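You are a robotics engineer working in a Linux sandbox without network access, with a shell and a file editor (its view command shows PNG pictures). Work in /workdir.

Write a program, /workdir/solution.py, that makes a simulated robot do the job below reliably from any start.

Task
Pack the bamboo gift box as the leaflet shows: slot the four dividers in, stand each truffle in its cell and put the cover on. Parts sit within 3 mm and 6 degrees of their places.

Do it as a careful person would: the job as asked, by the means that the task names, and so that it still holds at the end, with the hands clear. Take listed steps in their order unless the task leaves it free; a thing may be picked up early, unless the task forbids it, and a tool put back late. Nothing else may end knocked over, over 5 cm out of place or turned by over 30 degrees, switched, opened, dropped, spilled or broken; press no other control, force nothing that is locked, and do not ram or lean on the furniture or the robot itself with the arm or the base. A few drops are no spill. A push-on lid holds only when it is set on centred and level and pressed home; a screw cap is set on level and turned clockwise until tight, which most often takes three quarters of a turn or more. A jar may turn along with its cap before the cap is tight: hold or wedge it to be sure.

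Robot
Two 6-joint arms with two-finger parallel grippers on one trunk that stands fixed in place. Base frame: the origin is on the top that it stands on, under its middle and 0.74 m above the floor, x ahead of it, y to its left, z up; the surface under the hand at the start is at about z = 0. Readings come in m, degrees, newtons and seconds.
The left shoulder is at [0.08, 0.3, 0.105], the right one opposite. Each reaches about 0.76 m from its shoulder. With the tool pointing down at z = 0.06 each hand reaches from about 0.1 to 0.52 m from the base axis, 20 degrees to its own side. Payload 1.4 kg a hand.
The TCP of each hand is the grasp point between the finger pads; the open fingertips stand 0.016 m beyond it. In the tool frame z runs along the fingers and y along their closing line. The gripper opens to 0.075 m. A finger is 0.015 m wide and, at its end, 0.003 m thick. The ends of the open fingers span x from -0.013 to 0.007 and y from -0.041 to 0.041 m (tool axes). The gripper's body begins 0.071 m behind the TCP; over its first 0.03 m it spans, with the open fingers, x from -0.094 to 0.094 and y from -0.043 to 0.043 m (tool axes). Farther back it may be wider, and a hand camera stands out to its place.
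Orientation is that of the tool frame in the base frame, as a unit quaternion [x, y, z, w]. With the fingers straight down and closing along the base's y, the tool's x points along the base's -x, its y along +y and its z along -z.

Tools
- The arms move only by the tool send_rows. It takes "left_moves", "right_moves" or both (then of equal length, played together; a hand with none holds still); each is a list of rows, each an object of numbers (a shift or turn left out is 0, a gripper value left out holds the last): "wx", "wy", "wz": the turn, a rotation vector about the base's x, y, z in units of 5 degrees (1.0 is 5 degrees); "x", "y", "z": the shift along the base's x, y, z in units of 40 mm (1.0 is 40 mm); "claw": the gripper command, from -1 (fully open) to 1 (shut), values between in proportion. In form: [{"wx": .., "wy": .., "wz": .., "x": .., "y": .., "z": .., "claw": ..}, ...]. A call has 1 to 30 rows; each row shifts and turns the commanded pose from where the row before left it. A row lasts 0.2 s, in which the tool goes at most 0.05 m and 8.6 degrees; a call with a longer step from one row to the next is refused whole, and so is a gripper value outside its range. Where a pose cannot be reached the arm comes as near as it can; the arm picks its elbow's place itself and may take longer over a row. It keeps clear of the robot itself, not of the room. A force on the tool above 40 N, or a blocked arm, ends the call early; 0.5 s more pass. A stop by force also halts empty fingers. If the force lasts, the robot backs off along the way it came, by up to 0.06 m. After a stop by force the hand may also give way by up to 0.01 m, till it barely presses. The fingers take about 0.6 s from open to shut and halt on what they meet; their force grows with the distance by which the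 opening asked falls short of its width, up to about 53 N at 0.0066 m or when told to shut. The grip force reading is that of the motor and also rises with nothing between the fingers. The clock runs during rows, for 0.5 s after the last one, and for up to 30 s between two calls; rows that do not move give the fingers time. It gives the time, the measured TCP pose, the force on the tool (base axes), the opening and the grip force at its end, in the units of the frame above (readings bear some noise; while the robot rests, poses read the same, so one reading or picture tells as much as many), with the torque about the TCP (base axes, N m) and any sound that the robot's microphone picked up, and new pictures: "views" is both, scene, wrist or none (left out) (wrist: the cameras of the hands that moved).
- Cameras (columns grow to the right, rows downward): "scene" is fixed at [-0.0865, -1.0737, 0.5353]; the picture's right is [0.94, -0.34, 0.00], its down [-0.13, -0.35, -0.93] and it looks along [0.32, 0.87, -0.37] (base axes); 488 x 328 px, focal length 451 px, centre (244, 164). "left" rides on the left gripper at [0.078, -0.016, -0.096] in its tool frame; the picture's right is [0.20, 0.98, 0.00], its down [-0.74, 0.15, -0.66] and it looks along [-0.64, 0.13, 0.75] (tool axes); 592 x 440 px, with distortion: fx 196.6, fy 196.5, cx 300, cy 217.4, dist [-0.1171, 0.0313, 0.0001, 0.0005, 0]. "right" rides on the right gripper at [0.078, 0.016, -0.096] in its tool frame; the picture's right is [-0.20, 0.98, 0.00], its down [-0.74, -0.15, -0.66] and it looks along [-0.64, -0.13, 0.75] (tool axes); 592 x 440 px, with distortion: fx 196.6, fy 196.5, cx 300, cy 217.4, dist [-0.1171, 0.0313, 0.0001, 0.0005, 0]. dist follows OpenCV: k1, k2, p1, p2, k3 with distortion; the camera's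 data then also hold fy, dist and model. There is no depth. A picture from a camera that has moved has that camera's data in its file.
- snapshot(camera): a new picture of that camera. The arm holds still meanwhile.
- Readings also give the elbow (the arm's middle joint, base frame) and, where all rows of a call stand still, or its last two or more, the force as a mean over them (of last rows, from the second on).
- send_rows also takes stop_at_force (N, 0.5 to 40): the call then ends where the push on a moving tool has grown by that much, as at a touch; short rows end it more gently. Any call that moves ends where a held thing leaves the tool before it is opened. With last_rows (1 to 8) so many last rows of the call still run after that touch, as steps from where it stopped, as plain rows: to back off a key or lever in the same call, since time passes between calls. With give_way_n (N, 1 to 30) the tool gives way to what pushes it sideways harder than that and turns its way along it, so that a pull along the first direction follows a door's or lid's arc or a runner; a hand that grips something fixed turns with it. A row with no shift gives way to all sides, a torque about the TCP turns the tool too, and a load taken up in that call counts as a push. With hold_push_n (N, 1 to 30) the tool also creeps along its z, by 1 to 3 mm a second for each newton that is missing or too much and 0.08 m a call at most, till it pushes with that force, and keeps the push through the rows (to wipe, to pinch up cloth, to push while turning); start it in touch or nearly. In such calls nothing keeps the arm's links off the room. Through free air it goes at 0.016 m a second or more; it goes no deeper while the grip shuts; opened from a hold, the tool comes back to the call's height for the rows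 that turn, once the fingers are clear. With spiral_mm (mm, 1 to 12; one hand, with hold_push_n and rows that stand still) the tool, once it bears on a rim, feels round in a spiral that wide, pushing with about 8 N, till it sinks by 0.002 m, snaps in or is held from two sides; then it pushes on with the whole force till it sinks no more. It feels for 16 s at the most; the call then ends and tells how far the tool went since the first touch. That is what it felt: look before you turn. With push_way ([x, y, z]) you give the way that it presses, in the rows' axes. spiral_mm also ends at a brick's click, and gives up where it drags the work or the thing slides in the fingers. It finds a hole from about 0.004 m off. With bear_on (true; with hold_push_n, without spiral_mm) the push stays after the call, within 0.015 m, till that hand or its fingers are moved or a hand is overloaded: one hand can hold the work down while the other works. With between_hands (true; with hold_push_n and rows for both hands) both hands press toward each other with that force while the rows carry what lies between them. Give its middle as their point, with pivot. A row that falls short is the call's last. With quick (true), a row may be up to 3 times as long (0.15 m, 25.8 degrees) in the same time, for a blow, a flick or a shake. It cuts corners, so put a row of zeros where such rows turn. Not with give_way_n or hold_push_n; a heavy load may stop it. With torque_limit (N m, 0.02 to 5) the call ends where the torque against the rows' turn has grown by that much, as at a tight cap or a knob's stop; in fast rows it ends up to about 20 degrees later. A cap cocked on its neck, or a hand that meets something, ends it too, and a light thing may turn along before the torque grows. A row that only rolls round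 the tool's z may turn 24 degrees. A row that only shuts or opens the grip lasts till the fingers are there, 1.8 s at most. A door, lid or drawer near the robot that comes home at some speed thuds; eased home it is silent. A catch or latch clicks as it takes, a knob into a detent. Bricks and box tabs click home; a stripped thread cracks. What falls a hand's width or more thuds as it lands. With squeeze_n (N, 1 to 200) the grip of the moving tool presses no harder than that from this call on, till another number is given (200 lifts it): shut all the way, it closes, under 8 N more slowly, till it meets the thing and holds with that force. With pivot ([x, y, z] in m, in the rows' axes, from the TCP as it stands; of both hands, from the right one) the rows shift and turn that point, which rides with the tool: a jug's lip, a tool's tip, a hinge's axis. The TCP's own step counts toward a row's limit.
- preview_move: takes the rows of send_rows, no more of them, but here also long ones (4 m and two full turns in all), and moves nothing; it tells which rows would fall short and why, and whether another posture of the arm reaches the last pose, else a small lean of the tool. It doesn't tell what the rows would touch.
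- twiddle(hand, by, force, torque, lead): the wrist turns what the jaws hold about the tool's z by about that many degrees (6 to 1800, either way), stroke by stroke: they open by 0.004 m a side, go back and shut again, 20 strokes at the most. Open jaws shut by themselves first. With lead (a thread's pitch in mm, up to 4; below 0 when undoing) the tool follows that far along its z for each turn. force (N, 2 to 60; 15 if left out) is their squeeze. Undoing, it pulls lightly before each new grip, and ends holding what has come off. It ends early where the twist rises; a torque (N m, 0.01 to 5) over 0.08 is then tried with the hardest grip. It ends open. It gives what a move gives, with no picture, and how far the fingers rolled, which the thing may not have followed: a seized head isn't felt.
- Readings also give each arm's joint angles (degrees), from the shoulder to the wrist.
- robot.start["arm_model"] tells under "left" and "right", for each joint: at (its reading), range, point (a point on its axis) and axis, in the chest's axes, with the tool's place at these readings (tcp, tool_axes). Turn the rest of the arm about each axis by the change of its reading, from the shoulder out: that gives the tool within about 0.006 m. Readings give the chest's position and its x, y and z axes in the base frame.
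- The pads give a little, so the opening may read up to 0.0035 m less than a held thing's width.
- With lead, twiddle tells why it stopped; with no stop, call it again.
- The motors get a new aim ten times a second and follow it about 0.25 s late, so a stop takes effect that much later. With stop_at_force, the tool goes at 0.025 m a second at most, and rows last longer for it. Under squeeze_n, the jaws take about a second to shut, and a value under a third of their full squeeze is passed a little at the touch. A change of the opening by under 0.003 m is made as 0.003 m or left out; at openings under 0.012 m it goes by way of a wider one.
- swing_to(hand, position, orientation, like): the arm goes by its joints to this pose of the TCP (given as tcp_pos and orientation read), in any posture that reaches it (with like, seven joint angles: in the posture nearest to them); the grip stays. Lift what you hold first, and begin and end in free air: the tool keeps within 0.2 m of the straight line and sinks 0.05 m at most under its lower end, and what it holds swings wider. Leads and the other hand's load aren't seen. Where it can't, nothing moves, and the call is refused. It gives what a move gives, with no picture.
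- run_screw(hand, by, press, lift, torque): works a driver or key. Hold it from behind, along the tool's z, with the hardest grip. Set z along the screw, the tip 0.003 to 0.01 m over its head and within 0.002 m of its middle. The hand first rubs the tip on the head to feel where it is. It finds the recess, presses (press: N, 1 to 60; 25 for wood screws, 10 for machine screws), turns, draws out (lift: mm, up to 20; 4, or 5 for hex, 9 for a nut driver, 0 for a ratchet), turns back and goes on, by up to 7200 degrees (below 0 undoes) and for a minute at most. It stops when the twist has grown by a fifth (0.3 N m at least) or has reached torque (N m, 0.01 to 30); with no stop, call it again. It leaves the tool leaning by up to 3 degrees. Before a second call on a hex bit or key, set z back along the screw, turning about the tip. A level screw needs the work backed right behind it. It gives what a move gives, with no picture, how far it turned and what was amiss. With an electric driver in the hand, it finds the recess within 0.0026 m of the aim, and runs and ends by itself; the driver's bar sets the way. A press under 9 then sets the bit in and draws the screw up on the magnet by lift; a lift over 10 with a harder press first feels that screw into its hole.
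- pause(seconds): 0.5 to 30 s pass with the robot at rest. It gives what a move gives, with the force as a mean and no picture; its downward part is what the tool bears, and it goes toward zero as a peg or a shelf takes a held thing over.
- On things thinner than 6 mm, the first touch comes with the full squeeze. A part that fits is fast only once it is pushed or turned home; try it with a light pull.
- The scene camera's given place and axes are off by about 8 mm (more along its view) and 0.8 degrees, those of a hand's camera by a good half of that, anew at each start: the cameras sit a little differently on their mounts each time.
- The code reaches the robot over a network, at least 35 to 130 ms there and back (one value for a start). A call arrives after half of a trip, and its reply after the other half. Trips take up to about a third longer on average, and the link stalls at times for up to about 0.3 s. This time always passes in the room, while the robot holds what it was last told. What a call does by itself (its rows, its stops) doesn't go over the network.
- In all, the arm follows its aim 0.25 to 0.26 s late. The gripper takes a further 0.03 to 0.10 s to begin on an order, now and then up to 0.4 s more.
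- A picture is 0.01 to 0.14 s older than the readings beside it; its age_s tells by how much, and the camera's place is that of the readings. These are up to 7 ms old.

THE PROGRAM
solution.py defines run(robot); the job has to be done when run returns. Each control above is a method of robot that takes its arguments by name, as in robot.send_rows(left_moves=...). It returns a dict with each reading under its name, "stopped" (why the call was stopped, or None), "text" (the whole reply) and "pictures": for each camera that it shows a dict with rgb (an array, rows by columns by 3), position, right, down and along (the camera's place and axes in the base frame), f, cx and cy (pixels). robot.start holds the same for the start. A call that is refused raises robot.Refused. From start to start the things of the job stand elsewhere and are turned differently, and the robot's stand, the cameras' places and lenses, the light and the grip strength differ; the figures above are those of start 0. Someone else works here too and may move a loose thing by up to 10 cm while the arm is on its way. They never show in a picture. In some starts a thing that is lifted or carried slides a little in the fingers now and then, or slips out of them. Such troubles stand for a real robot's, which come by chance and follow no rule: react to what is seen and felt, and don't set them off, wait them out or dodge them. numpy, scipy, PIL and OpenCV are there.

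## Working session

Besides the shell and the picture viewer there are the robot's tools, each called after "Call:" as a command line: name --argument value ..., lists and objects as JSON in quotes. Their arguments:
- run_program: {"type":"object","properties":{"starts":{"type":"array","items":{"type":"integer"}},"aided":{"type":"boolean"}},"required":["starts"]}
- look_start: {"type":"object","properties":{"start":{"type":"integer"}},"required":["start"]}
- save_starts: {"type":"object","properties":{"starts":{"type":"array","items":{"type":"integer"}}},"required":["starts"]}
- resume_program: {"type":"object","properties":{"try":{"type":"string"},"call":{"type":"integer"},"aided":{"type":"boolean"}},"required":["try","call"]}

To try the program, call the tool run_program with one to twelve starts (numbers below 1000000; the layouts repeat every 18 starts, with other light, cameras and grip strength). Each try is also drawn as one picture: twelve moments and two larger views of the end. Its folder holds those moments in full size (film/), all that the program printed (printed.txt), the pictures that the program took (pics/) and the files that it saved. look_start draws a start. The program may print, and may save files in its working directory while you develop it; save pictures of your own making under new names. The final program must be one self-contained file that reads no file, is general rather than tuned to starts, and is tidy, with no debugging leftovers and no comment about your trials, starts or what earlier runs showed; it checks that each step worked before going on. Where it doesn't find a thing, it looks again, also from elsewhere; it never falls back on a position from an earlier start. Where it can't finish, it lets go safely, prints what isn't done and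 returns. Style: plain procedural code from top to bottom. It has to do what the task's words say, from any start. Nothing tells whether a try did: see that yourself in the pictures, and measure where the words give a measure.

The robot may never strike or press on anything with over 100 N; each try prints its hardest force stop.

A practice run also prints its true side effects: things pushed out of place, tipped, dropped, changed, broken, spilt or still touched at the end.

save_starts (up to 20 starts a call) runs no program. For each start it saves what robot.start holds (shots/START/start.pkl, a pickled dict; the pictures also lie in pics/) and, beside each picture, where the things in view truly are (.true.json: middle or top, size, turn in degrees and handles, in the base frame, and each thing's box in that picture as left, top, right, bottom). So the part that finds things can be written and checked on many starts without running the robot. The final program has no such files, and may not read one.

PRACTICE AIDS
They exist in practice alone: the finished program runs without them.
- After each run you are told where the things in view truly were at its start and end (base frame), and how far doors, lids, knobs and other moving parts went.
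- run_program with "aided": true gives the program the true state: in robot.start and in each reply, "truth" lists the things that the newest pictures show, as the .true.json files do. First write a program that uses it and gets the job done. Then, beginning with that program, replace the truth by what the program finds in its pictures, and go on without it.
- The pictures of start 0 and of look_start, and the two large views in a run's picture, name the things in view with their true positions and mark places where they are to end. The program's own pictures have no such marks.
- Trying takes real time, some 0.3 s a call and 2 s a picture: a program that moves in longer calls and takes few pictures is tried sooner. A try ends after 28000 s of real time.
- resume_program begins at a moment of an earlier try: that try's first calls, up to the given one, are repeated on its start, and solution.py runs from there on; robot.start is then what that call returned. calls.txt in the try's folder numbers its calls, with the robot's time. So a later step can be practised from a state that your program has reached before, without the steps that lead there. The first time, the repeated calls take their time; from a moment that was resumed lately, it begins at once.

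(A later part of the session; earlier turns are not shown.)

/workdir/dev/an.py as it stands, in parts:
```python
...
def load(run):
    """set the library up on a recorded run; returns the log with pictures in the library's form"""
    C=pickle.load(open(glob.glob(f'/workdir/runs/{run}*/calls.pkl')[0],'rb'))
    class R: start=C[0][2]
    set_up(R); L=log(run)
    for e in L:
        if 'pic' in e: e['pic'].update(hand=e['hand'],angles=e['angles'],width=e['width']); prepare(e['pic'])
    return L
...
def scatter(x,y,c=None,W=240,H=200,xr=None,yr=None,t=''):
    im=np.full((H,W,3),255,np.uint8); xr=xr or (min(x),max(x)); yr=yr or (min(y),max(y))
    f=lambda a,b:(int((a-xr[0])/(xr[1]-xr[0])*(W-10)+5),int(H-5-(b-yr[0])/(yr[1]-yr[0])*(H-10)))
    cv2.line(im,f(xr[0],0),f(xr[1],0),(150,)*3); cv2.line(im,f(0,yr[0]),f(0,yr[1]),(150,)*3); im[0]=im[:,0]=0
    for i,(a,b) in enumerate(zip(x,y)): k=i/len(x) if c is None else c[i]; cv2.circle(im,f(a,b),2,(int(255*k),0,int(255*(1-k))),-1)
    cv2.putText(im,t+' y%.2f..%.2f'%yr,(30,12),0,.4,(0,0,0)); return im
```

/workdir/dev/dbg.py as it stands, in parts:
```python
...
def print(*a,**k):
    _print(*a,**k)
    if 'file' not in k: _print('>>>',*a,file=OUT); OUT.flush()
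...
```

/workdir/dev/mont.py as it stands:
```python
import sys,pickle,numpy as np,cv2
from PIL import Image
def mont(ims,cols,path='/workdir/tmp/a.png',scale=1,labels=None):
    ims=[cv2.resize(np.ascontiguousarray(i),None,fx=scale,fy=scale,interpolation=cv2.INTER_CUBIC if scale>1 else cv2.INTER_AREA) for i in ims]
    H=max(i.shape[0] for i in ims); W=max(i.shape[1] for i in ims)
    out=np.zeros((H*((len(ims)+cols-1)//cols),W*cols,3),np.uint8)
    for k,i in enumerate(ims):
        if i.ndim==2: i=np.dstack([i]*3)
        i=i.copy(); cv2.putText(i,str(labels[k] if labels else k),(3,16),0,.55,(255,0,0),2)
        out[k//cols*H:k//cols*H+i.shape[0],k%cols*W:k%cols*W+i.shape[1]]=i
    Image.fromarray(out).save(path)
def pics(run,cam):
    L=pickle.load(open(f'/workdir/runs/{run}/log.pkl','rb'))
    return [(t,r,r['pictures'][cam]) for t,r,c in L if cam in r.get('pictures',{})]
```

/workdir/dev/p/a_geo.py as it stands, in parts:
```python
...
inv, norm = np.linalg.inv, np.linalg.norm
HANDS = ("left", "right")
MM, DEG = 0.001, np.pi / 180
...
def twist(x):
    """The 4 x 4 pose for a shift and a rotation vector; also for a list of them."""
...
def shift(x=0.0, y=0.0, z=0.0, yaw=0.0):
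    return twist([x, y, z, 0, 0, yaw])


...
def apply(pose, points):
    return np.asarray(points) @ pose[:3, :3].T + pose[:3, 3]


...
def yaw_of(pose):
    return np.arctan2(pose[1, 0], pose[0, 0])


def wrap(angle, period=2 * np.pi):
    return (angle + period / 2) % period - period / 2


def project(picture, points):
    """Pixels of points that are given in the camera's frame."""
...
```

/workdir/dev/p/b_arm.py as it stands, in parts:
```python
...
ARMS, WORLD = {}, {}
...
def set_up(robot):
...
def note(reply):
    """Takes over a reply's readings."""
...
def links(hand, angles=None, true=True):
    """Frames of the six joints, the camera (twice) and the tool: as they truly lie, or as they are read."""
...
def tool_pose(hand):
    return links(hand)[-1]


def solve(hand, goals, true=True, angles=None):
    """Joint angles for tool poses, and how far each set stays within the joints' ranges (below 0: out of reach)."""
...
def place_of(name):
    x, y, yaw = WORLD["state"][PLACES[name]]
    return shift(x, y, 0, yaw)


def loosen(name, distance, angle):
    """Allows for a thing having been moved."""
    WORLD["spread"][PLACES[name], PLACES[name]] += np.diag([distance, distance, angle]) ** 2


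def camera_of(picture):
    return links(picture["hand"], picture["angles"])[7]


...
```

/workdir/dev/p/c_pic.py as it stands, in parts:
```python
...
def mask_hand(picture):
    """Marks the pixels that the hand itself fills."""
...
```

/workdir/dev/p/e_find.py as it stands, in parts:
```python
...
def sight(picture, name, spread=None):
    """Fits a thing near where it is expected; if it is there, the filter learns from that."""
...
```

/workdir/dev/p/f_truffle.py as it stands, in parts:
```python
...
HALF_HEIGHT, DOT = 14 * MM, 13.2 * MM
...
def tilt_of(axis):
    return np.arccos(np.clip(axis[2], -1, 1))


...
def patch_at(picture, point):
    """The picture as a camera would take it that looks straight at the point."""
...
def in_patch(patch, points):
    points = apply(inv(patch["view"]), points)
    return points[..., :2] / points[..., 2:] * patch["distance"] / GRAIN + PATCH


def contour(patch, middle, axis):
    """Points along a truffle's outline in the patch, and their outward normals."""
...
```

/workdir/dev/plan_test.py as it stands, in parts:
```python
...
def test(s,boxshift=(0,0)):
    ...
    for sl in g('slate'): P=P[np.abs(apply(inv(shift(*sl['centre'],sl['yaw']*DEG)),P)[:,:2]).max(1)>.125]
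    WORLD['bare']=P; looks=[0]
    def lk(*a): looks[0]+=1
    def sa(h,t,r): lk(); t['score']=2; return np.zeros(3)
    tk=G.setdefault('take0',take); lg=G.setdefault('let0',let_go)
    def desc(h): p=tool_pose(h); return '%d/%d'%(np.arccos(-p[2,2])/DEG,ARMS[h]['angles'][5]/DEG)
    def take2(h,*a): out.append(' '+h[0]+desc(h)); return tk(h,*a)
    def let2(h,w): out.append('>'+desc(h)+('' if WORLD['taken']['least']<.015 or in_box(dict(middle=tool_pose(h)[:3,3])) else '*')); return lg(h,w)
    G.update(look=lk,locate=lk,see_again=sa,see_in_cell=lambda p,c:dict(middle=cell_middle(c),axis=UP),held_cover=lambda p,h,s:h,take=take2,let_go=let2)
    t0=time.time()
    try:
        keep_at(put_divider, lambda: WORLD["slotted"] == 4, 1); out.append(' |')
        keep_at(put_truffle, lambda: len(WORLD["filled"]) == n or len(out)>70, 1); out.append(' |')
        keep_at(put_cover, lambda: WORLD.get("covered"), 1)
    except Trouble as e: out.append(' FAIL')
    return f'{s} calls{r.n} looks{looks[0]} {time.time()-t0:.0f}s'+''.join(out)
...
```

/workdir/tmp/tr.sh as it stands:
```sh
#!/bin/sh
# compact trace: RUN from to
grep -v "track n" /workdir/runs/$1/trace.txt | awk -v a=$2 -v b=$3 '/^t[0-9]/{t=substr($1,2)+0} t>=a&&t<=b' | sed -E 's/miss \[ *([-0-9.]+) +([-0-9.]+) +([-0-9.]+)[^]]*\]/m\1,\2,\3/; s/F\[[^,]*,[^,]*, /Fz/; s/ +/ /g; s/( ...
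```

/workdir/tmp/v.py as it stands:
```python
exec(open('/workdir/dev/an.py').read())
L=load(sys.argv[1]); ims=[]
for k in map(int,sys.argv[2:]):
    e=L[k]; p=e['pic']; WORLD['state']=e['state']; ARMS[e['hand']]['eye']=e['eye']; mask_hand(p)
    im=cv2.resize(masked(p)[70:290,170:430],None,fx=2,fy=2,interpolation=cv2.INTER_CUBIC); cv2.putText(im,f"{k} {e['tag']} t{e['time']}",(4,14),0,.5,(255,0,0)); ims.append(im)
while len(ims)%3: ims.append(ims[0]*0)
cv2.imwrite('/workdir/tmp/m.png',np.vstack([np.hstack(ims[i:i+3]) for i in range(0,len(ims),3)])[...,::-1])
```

```bash
cd /workdir; cat > tmp/pv.py <<'E'
# patches with the fit drawn: RUN:pic ...
exec(open('/workdir/dev/an.py').read())
ims=[]; cur=None
for a in sys.argv[1:]:
    run,ks=a.split(':'); L=load(run)
    for k in map(int,ks.split(',')):
        e=L[k]; p=e['pic']; ARMS[e['hand']]['eye']=e['eye']; mask_hand(p); WORLD['state']=e['state']
        who,kind,near,r=e['seen'][0]
        if who=='see_in_cell': WORLD.update({k:v for k,v in e['world'].items()}); loosen('box',.0007,.005); sight(p,'box')
        P=patch_at(p,near); im=np.ascontiguousarray(cv2.resize((np.clip(P['colours']*.8,0,1)**.8*255).astype(np.uint8),None,fx=2,fy=2))
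        if r:
            for q in contour(P,r['middle'],r['axis'])[0][::2]: cv2.circle(im,(int(q[0]*2+1),int(q[1]*2+1)),1,(0,160,0),-1)
            q=in_patch(P,r['middle']+DOT*r['axis']); cv2.circle(im,(int(q[0]*2+1),int(q[1]*2+1)),1,(0,255,255),-1)
        cv2.putText(im,f"{k} {tilt_of(r['axis'])/DEG if r else -1:.0f}",(4,14),0,.5,(255,0,0)); ims.append(im)
while len(ims)%5: ims.append(ims[0]*0)
cv2.imwrite('/workdir/tmp/m.png',np.vstack([np.hstack(ims[i:i+5]) for i in range(0,len(ims),5)])[...,::-1])
E
python tmp/pv.py 013_start2:152,156,182,183,77,109,179,119 013_start3:201,204,93,185,158,134,137
```

```text
(no output)
```

View /workdir/tmp/m.png

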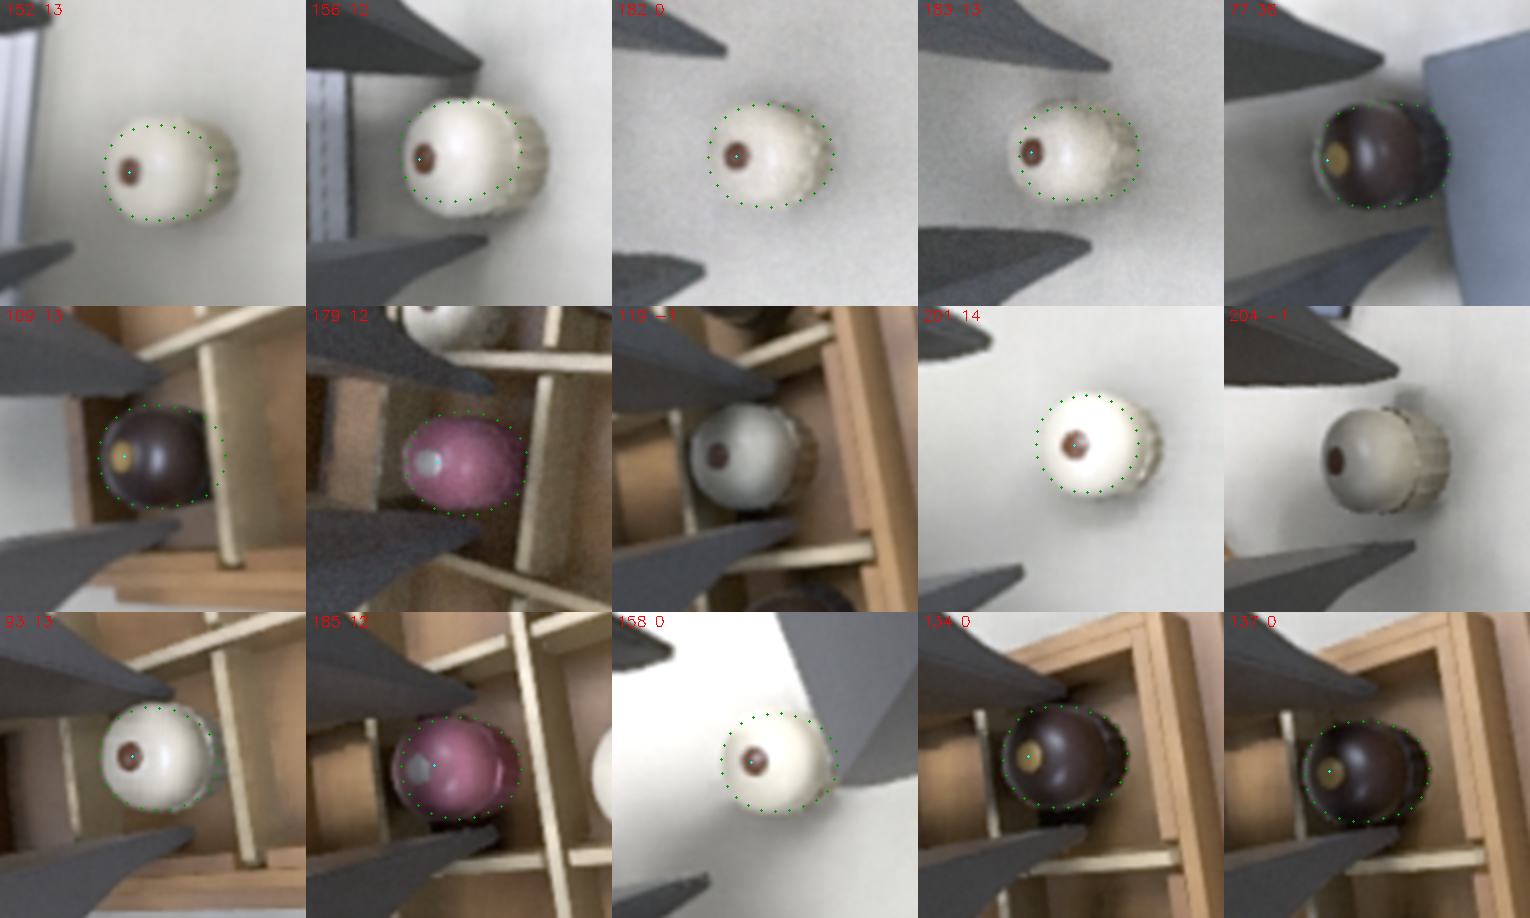

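```bash
cd /workdir; cat > tmp/seq.py <<'E'
exec(open('/workdir/dev/an.py').read())
L=load(sys.argv[1]); kind=sys.argv[4]
for k in range(int(sys.argv[2]),int(sys.argv[3])+1):
    e=L[k]; WORLD['state']=(L[k+1] if k+1<len(L) else e)['state']
    T=e['truth']; b=[t for t in T if 'gift' in t['name']]; 
    if not b: continue
    b=b[0]; B=shift(*b['centre'][:2],0,yaw_of(place_of('box'))+wrap(b['yaw']*DEG-yaw_of(place_of('box')),np.pi/2))
    tool=inv(place_of('box'))@e['tool']
    c=[(apply(inv(B),t['centre']),t['tilt']) for t in T if kind in t['name']]
    if not c: continue
    c,tilt=min(c,key=lambda c:norm(c[0]-tool[:3,3]))
    print(k,e['tag'][:9],'t',e['time'],'w%.1f'%(e['width']*1e3),'tool',tool[:3,3]*1e3,'yaw%.0f'%(yaw_of(tool@twist([0,0,0,0,np.pi,0]))/DEG),'true',c*1e3,tilt,'inhand',apply(inv(tool),c)*1e3,b['centre'][:2],b['yaw'])
E
python tmp/seq.py 013_start3 116 156 dark
```

```text
116 locate<se t 356.1 w24.0 tool [-50.9 -50.   90.9] yaw-0 true [-50.8 -46.1  78. ] 0 inhand [-0.1  3.9 12.9] [0.354, -0.019] -89.0
117 locate<cl t 357.5 w24.0 tool [-50.1 -48.7  63.7] yaw-0 true [-47.8 -48.2  51. ] 0 inhand [-2.2  0.5 12.7] [0.354, -0.019] -89.0
118 locate<cl t 359.2 w24.0 tool [-50.3 -48.9  46.8] yaw-0 true [-47.8 -48.2  34. ] 0 inhand [-2.5  0.7 12.8] [0.354, -0.019] -89.0
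119 locate<cl t 360.9 w24.0 tool [-50.3 -48.9  37.8] yaw-0 true [-47.8 -48.2  25. ] 0 inhand [-2.5  0.8 12.8] [0.354, -0.019] -89.0
120 locate<cl t 363.1 w24.0 tool [-51.2 -49.3  38. ] yaw-0 true [-47.8 -48.2  25. ] 0 inhand [-3.4  1.2 12.9] [0.354, -0.019] -89.0
121 locate<cl t 364.3 w24.0 tool [-49.5 -48.   38.7] yaw-0 true [-46.8 -47.2  26. ] 0 inhand [-2.7  0.7 12.7] [0.354, -0.019] -89.0
122 locate<cl t 366.5 w24.0 tool [-50.5 -48.8  37.6] yaw-0 true [-47.8 -48.2  24. ] 0 inhand [-2.7  0.7 13.6] [0.354, -0.019] -89.0
123 locate<se t 367.7 w31.0 tool [-50.6 -48.7  37.5] yaw-0 true [-50.8 -48.1  22. ] 0 inhand [ 0.2  0.6 15.5] [0.354, -0.019] -89.0
124 locate<cl t 371.1 w24.0 tool [-49.  -48.   40.2] yaw0 true [-50.8 -47.1  24. ] 0 inhand [ 1.8  0.9 16.2] [0.354, -0.019] -89.0
125 locate<cl t 373.3 w24.0 tool [-48.1 -48.4  40. ] yaw0 true [-49.8 -48.1  24. ] 0 inhand [ 1.7  0.3 16. ] [0.354, -0.019] -89.0
126 locate<cl t 375.5 w24.0 tool [-47.6 -49.4  38.9] yaw-0 true [-48.9 -49.2  23. ] 0 inhand [ 1.1  0.2 15.9] [0.354, -0.019] -89.0
127 locate<cl t 377.7 w24.0 tool [-48.1 -49.1  39. ] yaw-0 true [-48.9 -49.2  23. ] 0 inhand [ 0.7 -0.  16. ] [0.354, -0.019] -89.0
128 locate<cl t 379.0 w24.0 tool [-48.1 -49.   39. ] yaw-0 true [-49.9 -49.1  23. ] 0 inhand [ 1.7 -0.1 16. ] [0.354, -0.019] -89.0
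129 locate<se t 380.2 w31.0 tool [-48.5 -48.7  39. ] yaw-0 true [-49.9 -49.1  22. ] 0 inhand [ 1.2 -0.5 17. ] [0.354, -0.019] -89.0
130 locate<cl t 384.8 w24.8 tool [-47.8 -48.4  41.3] yaw0 true [-48.8 -48.2  25. ] 0 inhand [ 1.   0.1 16.3] [0.354, -0.019] -89.0
131 locate<cl t 387.0 w24.8 tool [-47.4 -48.7  40.8] yaw0 true [-48.8 -48.2  24. ] 0 inhand [ 1.3  0.5 16.8] [0.354, -0.019] -89.0
132 locate<cl t 389.2 w24.8 tool [-46.8 -48.3  41.5] yaw0 true [-47.8 -48.2  25. ] 0 inhand [ 1.   0.1 16.5] [0.354, -0.019] -89.0
133 locate<cl t 390.4 w24.8 tool [-46.3 -49.6  40.9] yaw-0 true [-47.9 -49.2  25. ] 0 inhand [ 1.5  0.4 15.9] [0.354, -0.019] -89.0
134 locate<se t 391.9 w31.8 tool [-46.4 -49.4  40.9] yaw-0 true [-45.9 -50.2  22. ] 0 inhand [-0.6 -0.8 18.9] [0.354, -0.019] -89.0
135 locate<cl t 396.7 w25.0 tool [-48.7 -49.4  42.1] yaw0 true [-46.9 -50.2  25. ] 0 inhand [-1.9 -0.7 17.1] [0.354, -0.019] -89.0
136 locate<cl t 398.0 w25.0 tool [-48.9 -48.5  42.9] yaw-0 true [-46.8 -48.2  26. ] 0 inhand [-2.1  0.3 16.9] [0.354, -0.019] -89.0
137 locate<se t 399.4 w31.0 tool [-49.1 -48.5  42.7] yaw0 true [-43.8 -47.2  22. ] 0 inhand [-5.4  1.2 20.7] [0.354, -0.019] -89.0
138 locate<se t 403.7 w23.5 tool [-50.  -49.2  69.5] yaw0 true [-44.8 -48.2  48. ] 0 inhand [-5.3  1.  21.5] [0.354, -0.019] -89.0
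139 see_again t 410.6 w41.5 tool [ -74.7 -294.5   79.1] yaw-3 true [ -77.1 -292.7   20. ] 0 inhand [ 2.7  1.7 59.1] [0.354, -0.019] -89.0
140 see_again t 412.3 w41.5 tool [ -76.6 -293.7   67.7] yaw-2 true [ -77.1 -292.7   20. ] 0 inhand [ 0.7  1.  47.7] [0.354, -0.019] -89.0
141 see_again t 415.3 w41.5 tool [ -77.4 -292.9   32.8] yaw-1 true [ -77.1 -292.7   20. ] 0 inhand [-0.2  0.2 12.8] [0.354, -0.019] -89.0
142 pick_truf t 417.6 w23.8 tool [ -77.4 -292.6   33. ] yaw-1 true [ -77.1 -292.7   20. ] 0 inhand [-0.3 -0.1 13. ] [0.354, -0.019] -89.0
143 locate<se t 422.9 w23.8 tool [-52.3 -47.7  92.1] yaw1 true [-50.8 -47.1  80. ] 0 inhand [-1.5  0.5 12.1] [0.354, -0.019] -89.0
144 locate<cl t 426.3 w23.8 tool [-51.2 -48.7  62.7] yaw-0 true [-49.8 -48.1  51. ] 0 inhand [-1.4  0.6 11.7] [0.354, -0.019] -89.0
145 locate<cl t 428.0 w23.8 tool [-50.4 -48.6  46.2] yaw-0 true [-48.8 -48.2  34. ] 0 inhand [-1.5  0.4 12.2] [0.354, -0.019] -89.0
146 locate<cl t 429.7 w23.8 tool [-50.7 -48.9  37.5] yaw-0 true [-48.8 -48.2  26. ] 0 inhand [-1.9  0.7 11.5] [0.354, -0.019] -89.0
147 locate<se t 431.1 w31.8 tool [-50.5 -48.9  36.7] yaw-0 true [-49.9 -50.1  22. ] 0 inhand [-0.6 -1.2 14.7] [0.354, -0.019] -89.0
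148 locate<cl t 434.9 w23.5 tool [-49.1 -49.5  38.5] yaw0 true [-46.9 -49.2  26. ] 1 inhand [-2.2  0.3 12.5] [0.354, -0.019] -89.0
149 locate<se t 436.4 w31.5 tool [-49.1 -49.7  38.6] yaw-0 true [-45.8 -48.2  22. ] 0 inhand [-3.3  1.6 16.6] [0.354, -0.019] -89.0
150 locate<cl t 441.8 w23.2 tool [-52.4 -49.4  40.1] yaw-0 true [-48.9 -49.2  23. ] 0 inhand [-3.5  0.3 17.1] [0.354, -0.019] -89.0
151 locate<cl t 445.0 w23.2 tool [-52.9 -48.9  40.4] yaw0 true [-49.8 -48.1  23. ] 0 inhand [-3.1  0.8 17.4] [0.354, -0.019] -89.0
152 locate<se t 446.2 w31.2 tool [-53.1 -48.8  40.4] yaw0 true [-50.9 -49.1  22. ] 0 inhand [-2.2 -0.3 18.4] [0.354, -0.019] -89.0
153 locate<cl t 450.4 w23.0 tool [-51.7 -48.1  43.3] yaw0 true [-48.8 -47.2  25. ] 0 inhand [-2.8  1.  18.3] [0.354, -0.019] -89.0
154 locate<cl t 451.7 w23.0 tool [-51.7 -48.6  43.1] yaw0 true [-48.8 -48.2  25. ] 0 inhand [-2.8  0.5 18.2] [0.354, -0.019] -89.0
155 locate<cl t 452.9 w23.0 tool [-51.6 -49.   42.1] yaw0 true [-48.8 -48.2  24. ] 0 inhand [-2.7  0.8 18.1] [0.354, -0.019] -89.0
156 locate<se t 454.4 w31.0 tool [-50.8 -49.   42.4] yaw-0 true [-48.8 -48.2  22. ] 0 inhand [-2.   0.8 20.4] [0.354, -0.019] -89.0
```

```bash
cd /workdir; cat > tmp/dv.py <<'E'
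exec(open('/workdir/dev/an.py').read())
for run in sys.argv[1:]:
  L=load(run); print(run); last=None
  for k,e in enumerate(L[:-1]):
    if e['width']>.005 or e['world']['slotted']==4: continue
    if not (e['tag'].startswith('put_div') or e['tag']=='locate<slot_in'): continue
    WORLD['state']=L[k+1]['state'] if e['tag'][0]=='l' else e['state']
    T=e['truth']; name='box' if e['tag'][0]=='l' else 'stand'
    b=[t for t in T if ('gift' if name=='box' else 'stand') in t['name']]
    if not b: continue
    b=b[0]; B=shift(*b['centre'][:2],0,yaw_of(place_of(name))+wrap(b['yaw']*DEG-yaw_of(place_of(name)),np.pi/2))
    tool=inv(place_of(name))@tool_pose.__globals__['links'](e['hand'],e['angles'])[-1]
    D=[t for t in T if 'notched' in t['name']]
    if not D: continue
    d=min(D,key=lambda t:norm(apply(inv(B),t['centre'])-tool[:3,3])); c=apply(inv(B),d['centre'])
    if e['world']['slotted']!=last: print(' div',e['world']['slotted']); last=e['world']['slotted']
    print('  ',k,name,'tool',tool[:3,3]*1e3,'true',c*1e3,d['tilt'],'dyaw',wrap(d['yaw']-b['yaw'],90),'inhand',apply(inv(tool),c)*1e3)
E
python tmp/dv.py 013_start4 013_start2 | cut -c1-120
```

```text
013_start4
 div 0
   18 stand tool [-5.1 52.4 35.4] true [-0.8 54.1 21. ] 0 dyaw 0.0 inhand [-4.3  1.7 14.4]
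   19 stand tool [-5.7 52.8 91.4] true [-2. 57. 76.] 0 dyaw 0.0 inhand [-3.8  4.1 15.4]
   20 box tool [ -4.4 -27.9  91.3] true [  0.5 -26.   78. ] 0 dyaw 0.0 inhand [-4.9  2.  13.3]
   28 box tool [ -4.5 -26.5  45.7] true [ -0.4 -25.   32. ] 0 dyaw -1.0 inhand [-4.1  1.5 13.7]
   29 box tool [ -4.2 -26.6  36.4] true [  0.6 -25.   23. ] 0 dyaw 0.0 inhand [-4.8  1.6 13.4]
   30 box tool [ -4.7 -26.4  31.2] true [ -0.4 -25.   18. ] 1 dyaw 0.0 inhand [-4.3  1.4 13.1]
 div 1
   36 stand tool [-5.  16.1 34.6] true [-0.3 18.  21. ] 0 dyaw 0.0 inhand [-4.7  1.9 13.6]
   37 stand tool [-4.8 16.8 90.8] true [-1.3 19.  77. ] 0 dyaw 0.0 inhand [-3.5  2.2 13.8]
   38 box tool [-6.4 20.7 91.3] true [-1.6 22.  79. ] 0 dyaw 0.0 inhand [-4.8  1.4 12.3]
   43 box tool [-4.2 22.8 44.4] true [ 0.4 25.  32. ] 0 dyaw -1.0 inhand [-4.6  2.2 12.4]
   44 box tool [-4.3 22.7 37. ] true [ 0.4 24.  25. ] 0 dyaw 0.0 inhand [-4.7  1.3 12. ]
   45 box tool [-4.3 22.3 31.6] true [ 0.4 24.  19. ] 0 dyaw 0.0 inhand [-4.7  1.7 12.6]
 div 2
   50 stand tool [ -4.3 -19.7  33.7] true [ -0.7 -18.1  21. ] 180 dyaw -1.0 inhand [-3.6  1.6 12.7]
   51 stand tool [ -3.5 -19.3  90.7] true [  0.1 -16.   77. ] 180 dyaw 0.0 inhand [-3.6  3.2 13.7]
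   52 box tool [22.   4.7 90.2] true [23.   0.6 77. ] 180 dyaw -1.0 inhand [-4.1  1.1 13.2]
   62 box tool [22.6  6.7 44.8] true [24.   2.6 32. ] 178 dyaw 0.0 inhand [-4.2  1.5 12.8]
   63 box tool [22.4  6.4 40.2] true [24.   2.6 28. ] 175 dyaw 0.0 inhand [-4.   1.6 12.1]
   64 box tool [22.3  6.8 38.1] true [24.   2.6 28. ] 174 dyaw 0.0 inhand [-4.3  1.7 10.1]
 div 3
   69 stand tool [ -5.2 -56.3  34.7] true [ -1.2 -54.2  21. ] 180 dyaw -1.0 inhand [-4.   2.1 13.7]
   70 stand tool [ -3.7 -56.1  91.3] true [  0.5 -52.2  77. ] 180 dyaw 1.0 inhand [-4.4  3.9 14.3]
   71 box tool [-28.1   5.2  90.3] true [-26.    0.5  76. ] 180 dyaw 0.0 inhand [-4.9  2.2 14.3]
   79 box tool [-26.    5.2  45. ] true [-24.    0.4  31. ] 179 dyaw -1.0 inhand [-4.8  1.9 14. ]
   80 box tool [-26.    4.9  37.7] true [-24.   -0.6  24. ] 180 dyaw -1.0 inhand [-5.5  2.  13.7]
   81 box tool [-26.1   5.   31.4] true [-24.   -0.6  17. ] 180 dyaw -1.0 inhand [-5.6  2.1 14.4]
013_start2
 div 0
   18 stand tool [ -5.9 -50.5  28.2] true [  0.1 -54.   21. ] 0 dyaw 0.0 inhand [-5.9 -3.5  7.2]
   19 stand tool [ -8.3 -50.9  84.8] true [ -3. -55.  78.] 0 dyaw 0.0 inhand [-5.3 -4.   6.8]
   20 box tool [ -7.4 -19.   87.1] true [ -2.  -22.5  80. ] 1 dyaw -1.0 inhand [-5.3 -3.4  7.1]
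   25 box tool [ -5.1 -21.   37.9] true [  0.5 -24.3  31. ] 0 dyaw 0.0 inhand [-5.6 -3.3  6.9]
   26 box tool [ -5.6 -20.4  29.5] true [ -0.4 -24.   23. ] 0 dyaw 0.0 inhand [-5.1 -3.6  6.6]
   27 box tool [ -5.5 -20.5  25.3] true [ -0.4 -24.   19. ] 1 dyaw 0.0 inhand [-5.  -3.5  6.3]
 div 1
   32 stand tool [ -5.2 -14.   28.4] true [ -0.3 -18.   21. ] 0 dyaw 0.0 inhand [-4.9 -4.   7.4]
   33 stand tool [ -5.6 -15.1  82.9] true [ -0.3 -20.   75. ] 0 dyaw 0.0 inhand [-5.3 -4.8  7.9]
   34 box tool [-8.2 28.6 85.7] true [-2.4 25.  79. ] 0 dyaw 0.0 inhand [-5.8 -3.7  6.7]
   39 box tool [-5.2 27.5 37.9] true [ 0.4 24.  31. ] 1 dyaw 0.0 inhand [-5.6 -3.4  7. ]
   40 box tool [-5.1 27.5 30.8] true [ 0.4 24.  24. ] 1 dyaw 0.0 inhand [-5.5 -3.5  6.8]
   41 box tool [-4.7 28.3 24.8] true [ 0.8 25.  18. ] 1 dyaw 0.0 inhand [-5.5 -3.2  6.8]
 div 2
   46 stand tool [-4.7 21.7 29.2] true [ 0.3 18.  21. ] 180 dyaw 0.0 inhand [-5.1 -3.7  8.2]
   47 stand tool [-5.1 21.  83.2] true [-0.7 17.  75. ] 179 dyaw 0.0 inhand [-4.4 -3.9  8.2]
   48 box tool [29.9  6.3 86.2] true [27.2  2.7 78. ] 180 dyaw -1.0 inhand [-3.6 -2.7  8.2]
   54 box tool [29.2  5.1 40.3] true [25.6  1.1 32. ] 179 dyaw 0.0 inhand [-4.  -3.6  8.3]
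   55 box tool [28.1  4.8 30. ] true [25.3  0.2 22. ] 179 dyaw 0.0 inhand [-4.6 -2.8  8. ]
   56 box tool [28.1  5.3 25.5] true [25.6  1.1 17. ] 179 dyaw 0.0 inhand [-4.1 -2.5  8.5]
 div 3
   61 stand tool [-5.7 57.8 28.2] true [-0. 55. 21.] 180 dyaw 0.0 inhand [-5.7 -2.8  7.2]
   62 stand tool [-7.2 55.3 84.4] true [-1.1 50.  77. ] 179 dyaw 0.0 inhand [-6.1 -5.2  7.4]
   63 box tool [-20.9   4.9  86.8] true [-24.3  -0.5  79. ] 179 dyaw -1.0 inhand [-5.4 -3.4  7.8]
   70 box tool [-20.5   6.1  40.4] true [-23.7   1.4  33. ] 180 dyaw 0.0 inhand [-4.7 -3.2  7.4]
   71 box tool [-20.8   5.8  31.7] true [-24.    0.4  25. ] 178 dyaw 0.0 inhand [-5.3 -3.2  6.8]
   72 box tool [-20.7   5.9  25.9] true [-24.    0.4  19. ] 178 dyaw 0.0 inhand [-5.5 -3.4  6.9]
```

```bash
cd /workdir; cat > tmp/fr.py <<'E'
exec(open('/workdir/dev/an.py').read())
def series(run):
    C=pickle.load(open(glob.glob(f'/workdir/runs/{run}*/calls.pkl')[0],'rb'))
    class R: start=C[0][2]
    set_up(R); aim={h:links(h,np.zeros(6),False)[-1] for h in HANDS}; D={h:[] for h in HANDS}; qa={h:np.zeros(6) for h in HANDS}
    for n,k,a in C[1:]:
        if n!='send_rows' or isinstance(a,str): continue
        h='left' if 'left_moves' in k else 'right'; q0=ARMS[h]['angles'].copy(); note(a); P=aim[h].copy(); a0=qa[h]
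        for w in k[h+'_moves']:
            P[:3,3]+=np.array([w.get(c,0) for c in'xyz'])*.04; P[:3,:3]=Rotation.from_rotvec(np.array([w.get('w'+c,0) for c in'xyz'])*5*DEG).as_matrix()@P[:3,:3]
        if a['stopped'] or 'out of reach' in a['text']: break
        aim[h]=P; qa[h]=solve(h,P,False,ARMS[h]['angles'])[0][0]
        if 'claw' not in k[h+'_moves'][0]: D[h].append((q0,ARMS[h]['angles'].copy(),qa[h],a0))
    return {h:np.array(D[h])/DEG for h in HANDS}
if __name__=='__main__':
  rows=[]
  for run in sys.argv[1:]:
    D=series(run)
    for h in HANDS:
        d=D[h]; print(run,h,len(d))
        rows.append(np.hstack([scatter(np.clip(d[:,1,j]-d[:,0,j],-1.5,1.5),d[:,2,j]-d[:,1,j],xr=(-1.6,1.6),yr=(-1.2,1.2) if j>2 else (-.6,.6),t=f'{h[0]}{j}') for j in range(6)]))
  cv2.imwrite('/workdir/tmp/m.png',np.vstack(rows))
E
python tmp/fr.py 013_start4 013_start3
```

```text
013_start4 left 105
013_start4 right 113
013_start3 left 173
013_start3 right 271
```

View /workdir/tmp/m.png

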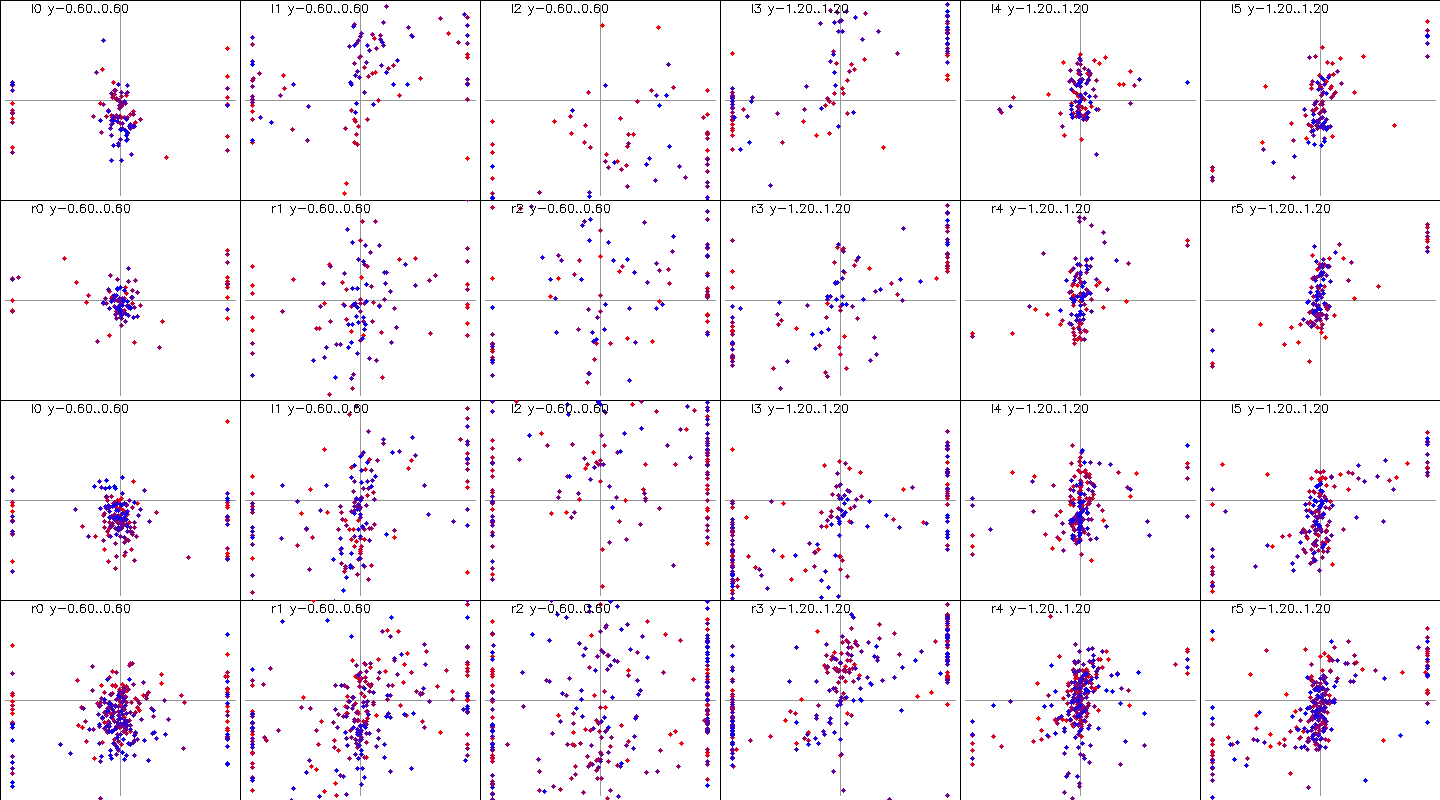

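```bash
cd /workdir; cat > tmp/fr2.py <<'E'
exec(open('/workdir/tmp/fr.py').read().split("if __name__")[0])
np.set_printoptions(precision=2)
for run in sys.argv[1:]:
    D=series(run)
    for h in HANDS:
        d=D[h]; dq=d[:,1]-d[:,0]; e=d[:,2]-d[:,1]; small=np.abs(dq).max(1)<8
        out=[]
        for j in range(6):
            ok=small[1:]&(np.abs(dq[1:,j])>.04)&(np.abs(dq[:-1,j])>.04); s=np.sign(dq[:,j]); de=(e[1:,j]-e[:-1,j])*s[1:]
            same=ok&(s[1:]==s[:-1]); rev=ok&~same
            out.append('%5.2f±%.2f %5.2f±%.2f|'%(np.median(de[same]),np.std(de[same]),np.median(de[rev])/2,np.std(de[rev])/2))
        print(run[4:],h[0],*out)
E
python tmp/fr2.py 013_start4 013_start3 013_start2 2>/dev/null; tmp/tr.sh 013_start3 200 900 | grep -c "close_in x[3-5]"; grep -n "doesn't get to its" -B12 runs/013_start3/trace.txt | cut -c1-170
```

```text
start4 l -0.09±0.09 -0.04±0.03| -0.04±0.30  0.03±0.12|  0.06±0.27  0.04±0.16| -0.01±0.45  0.25±0.32| -0.32±0.45  0.04±0.07| -0.21±0.33  0.09±0.14|
start4 r -0.08±0.10 -0.03±0.06| -0.17±0.25  0.01±0.11| -0.03±0.51  0.01±0.23| -0.02±0.67  0.22±0.28| -0.06±0.19  0.06±0.14| -0.18±0.35  0.09±0.21|
start3 l -0.10±0.10 -0.04±0.04| -0.07±0.27  0.05±0.16| -0.11±0.32 -0.00±0.21| -0.09±0.47  0.35±0.23| -0.09±0.15  0.05±0.12| -0.24±0.34  0.11±0.19|
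start3 r -0.06±0.13 -0.03±0.06| -0.10±0.28  0.05±0.16| -0.15±0.29  0.03±0.19| -0.09±0.48  0.32±0.33| -0.07±0.41  0.03±0.14| -0.20±0.41  0.13±0.21|
start2 l -0.02±0.12 -0.02±0.05| -0.02±0.25  0.04±0.16| -0.15±0.30  0.04±0.16| -0.12±0.33  0.29±0.27| -0.07±0.21  0.04±0.14| -0.14±0.26  0.18±0.17|
start2 r -0.06±0.08 -0.02±0.05| -0.15±0.22 -0.00±0.15| -0.11±0.35 -0.02±0.16| -0.08±0.50  0.12±0.31| -0.11±0.22  0.04±0.18| -0.23±0.36  0.09±0.22|
21
395-   track n18 pic166 sup 0.86 innov [-0.3 -0.4 -0.  -0.1  0.  -0. ]
396-t490.1 c504 close_in right x5 to [313.3 -23.6  46.2] miss [-5.7 -1.6  0.2  0.3 -1.1 -0.1] F[2.5, 2.6, 3.3] w23.8  
397-   track n18 pic167 sup 0.86 innov [-1.6  3.  -0.3  0.4  0.1  0.1]
398-t495.3 c510 close_in right x5 to [312.7 -23.   46.2] miss [-2.7 -0.8  0.5  0.2 -0.7  0. ] F[-1.2, -6.8, 0.6] w23.8  
399-   track n18 pic168 sup 0.85 innov [-1.7  5.7 -0.1  0.5  0.2 -0.9]
400-t500.5 c516 close_in right x5 to [311.3 -17.7  46.2] miss [ 2.5 -0.3 -1.8  0.3  0.6 -0.1] F[-4.5, -4.6, 1.8] w23.5  
401-   track n18 pic169 sup 0.24 innov [-2.   4.8  1.4  0.5  0.  -0.6]
402-   track n18 pic169 sup 0.78 innov [-1.4 -1.3 -0.5 -0.   0.2  1.5]
403-t506.4 c522 close_in right x5 to [311.9  -5.4  46.2] miss [-1.4 -0.5 -0.4  0.2 -0.4 -0.1] F[-0.3, -1.7, 0.7] w23.5  
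404-   track n18 pic170 sup 0.83 innov [-0.8  5.5  0.3  0.4  0.2 -1.3]
405-t507.9 c524 close_in right x1 to [311.7   0.1  46.2] miss [ 0.2  0.9  0.3 -0.1  0.1  0.2] F[-4.7, -8.5, -1.3] w23.5  
406-   track n18 pic171 sup 0.80 innov [-0.2  6.3 -0.2  0.4  0.3 -2.2]
407:>>> Trouble: the right hand doesn't get to its place at the box
```

```bash
cd /workdir; sed -e 's/\[70:290,170:430\]/[0:300,190:410]/; s/%3/%4/; s/i+3/i+4/; s/,3)\])/,4)])/; s/fx=2,fy=2/fx=1.8,fy=1.8/' tmp/v.py > tmp/v2.py; python tmp/v2.py 013_start4 18 19 27 30 50 61 64 65
```

```text
(no output)
```

View /workdir/tmp/m.png

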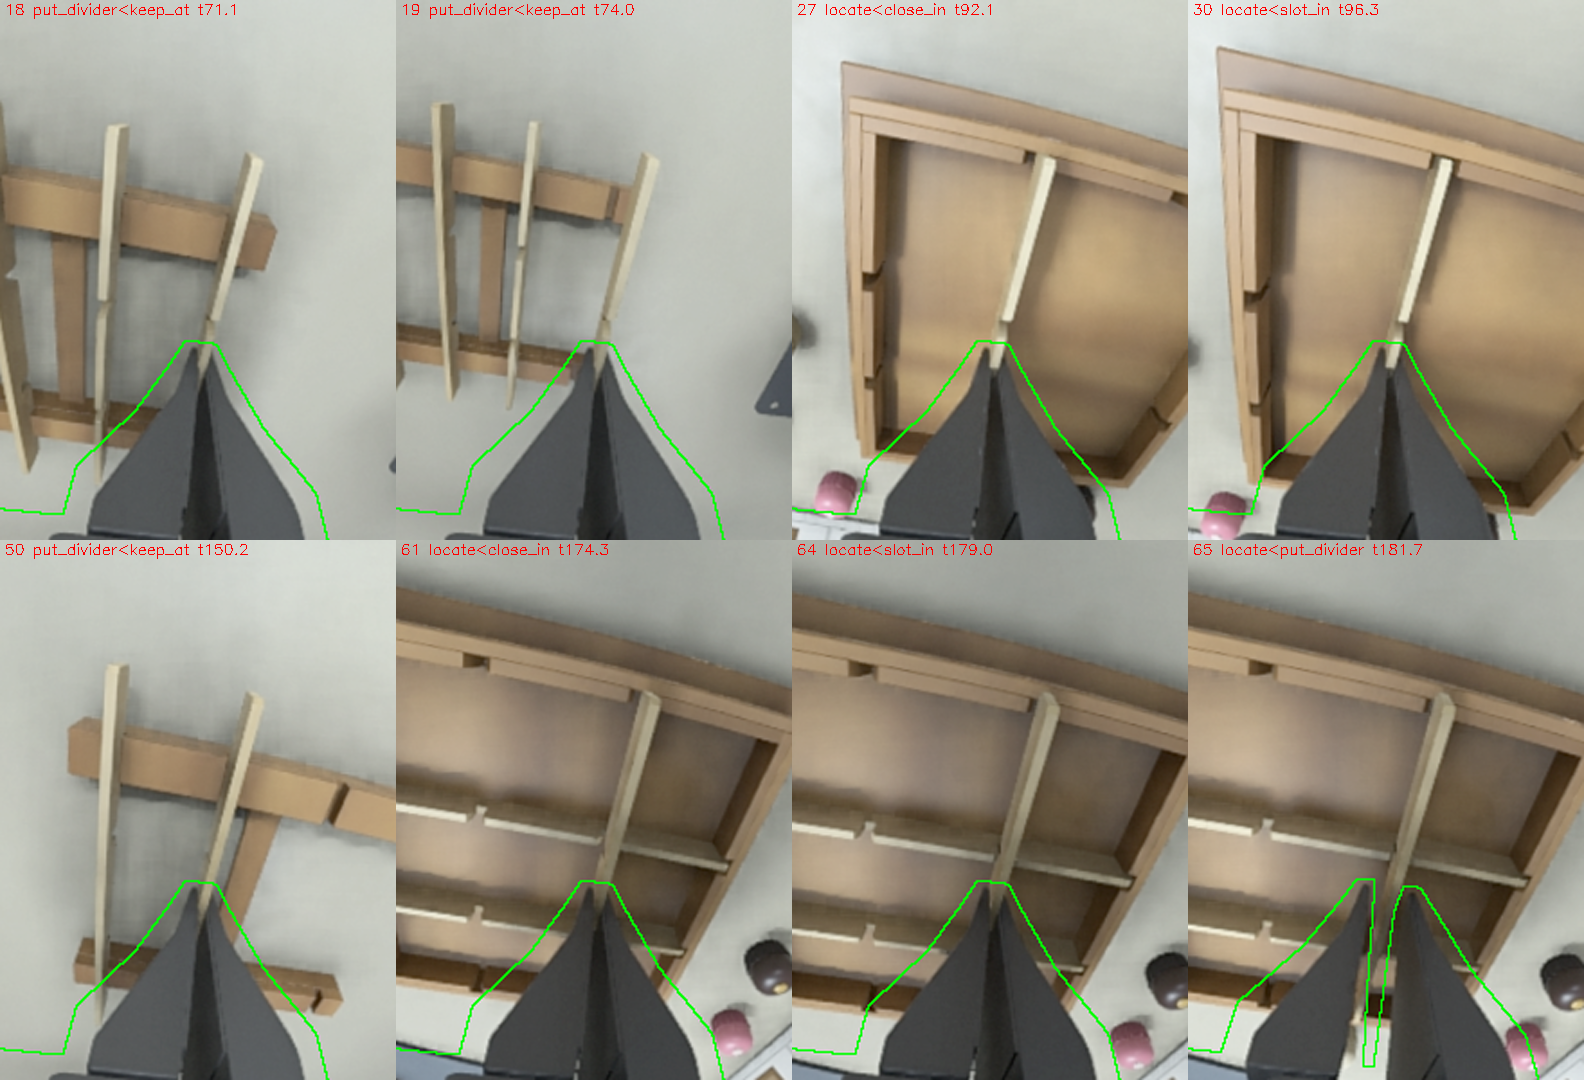

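```bash
cd /workdir; python - <<'E'
import cv2,numpy as np,glob
a=cv2.imread(glob.glob('runs/013_start4/film/*')[0]); print(a.shape, sorted(glob.glob('runs/013_start4/film/*'))[:3])
exec(open('/workdir/dev/an.py').read())
L=load('013_start4'); e=L[20]; WORLD['state']=e['state']; ims=[]
for k in (1,9):
    p=L[k]['pic']; cam=camera_of(p); y,z=np.meshgrid(np.arange(.24,-.24,-.0006),np.arange(.32,-.02,-.0006)); pts=apply(e['world']['leaflet'],np.stack([0*y,y,z],-1))
    ims.append(cv2.remap(p['rgb'],project(p,apply(inv(cam),pts)).astype(np.float32),None,cv2.INTER_CUBIC))
cv2.imwrite('tmp/m.png',np.hstack(ims)[...,::-1])
E
```

```text
(400, 640, 3) ['runs/013_start4/film/00_0s.png', 'runs/013_start4/film/01_21s.png', 'runs/013_start4/film/02_63s.png']
```

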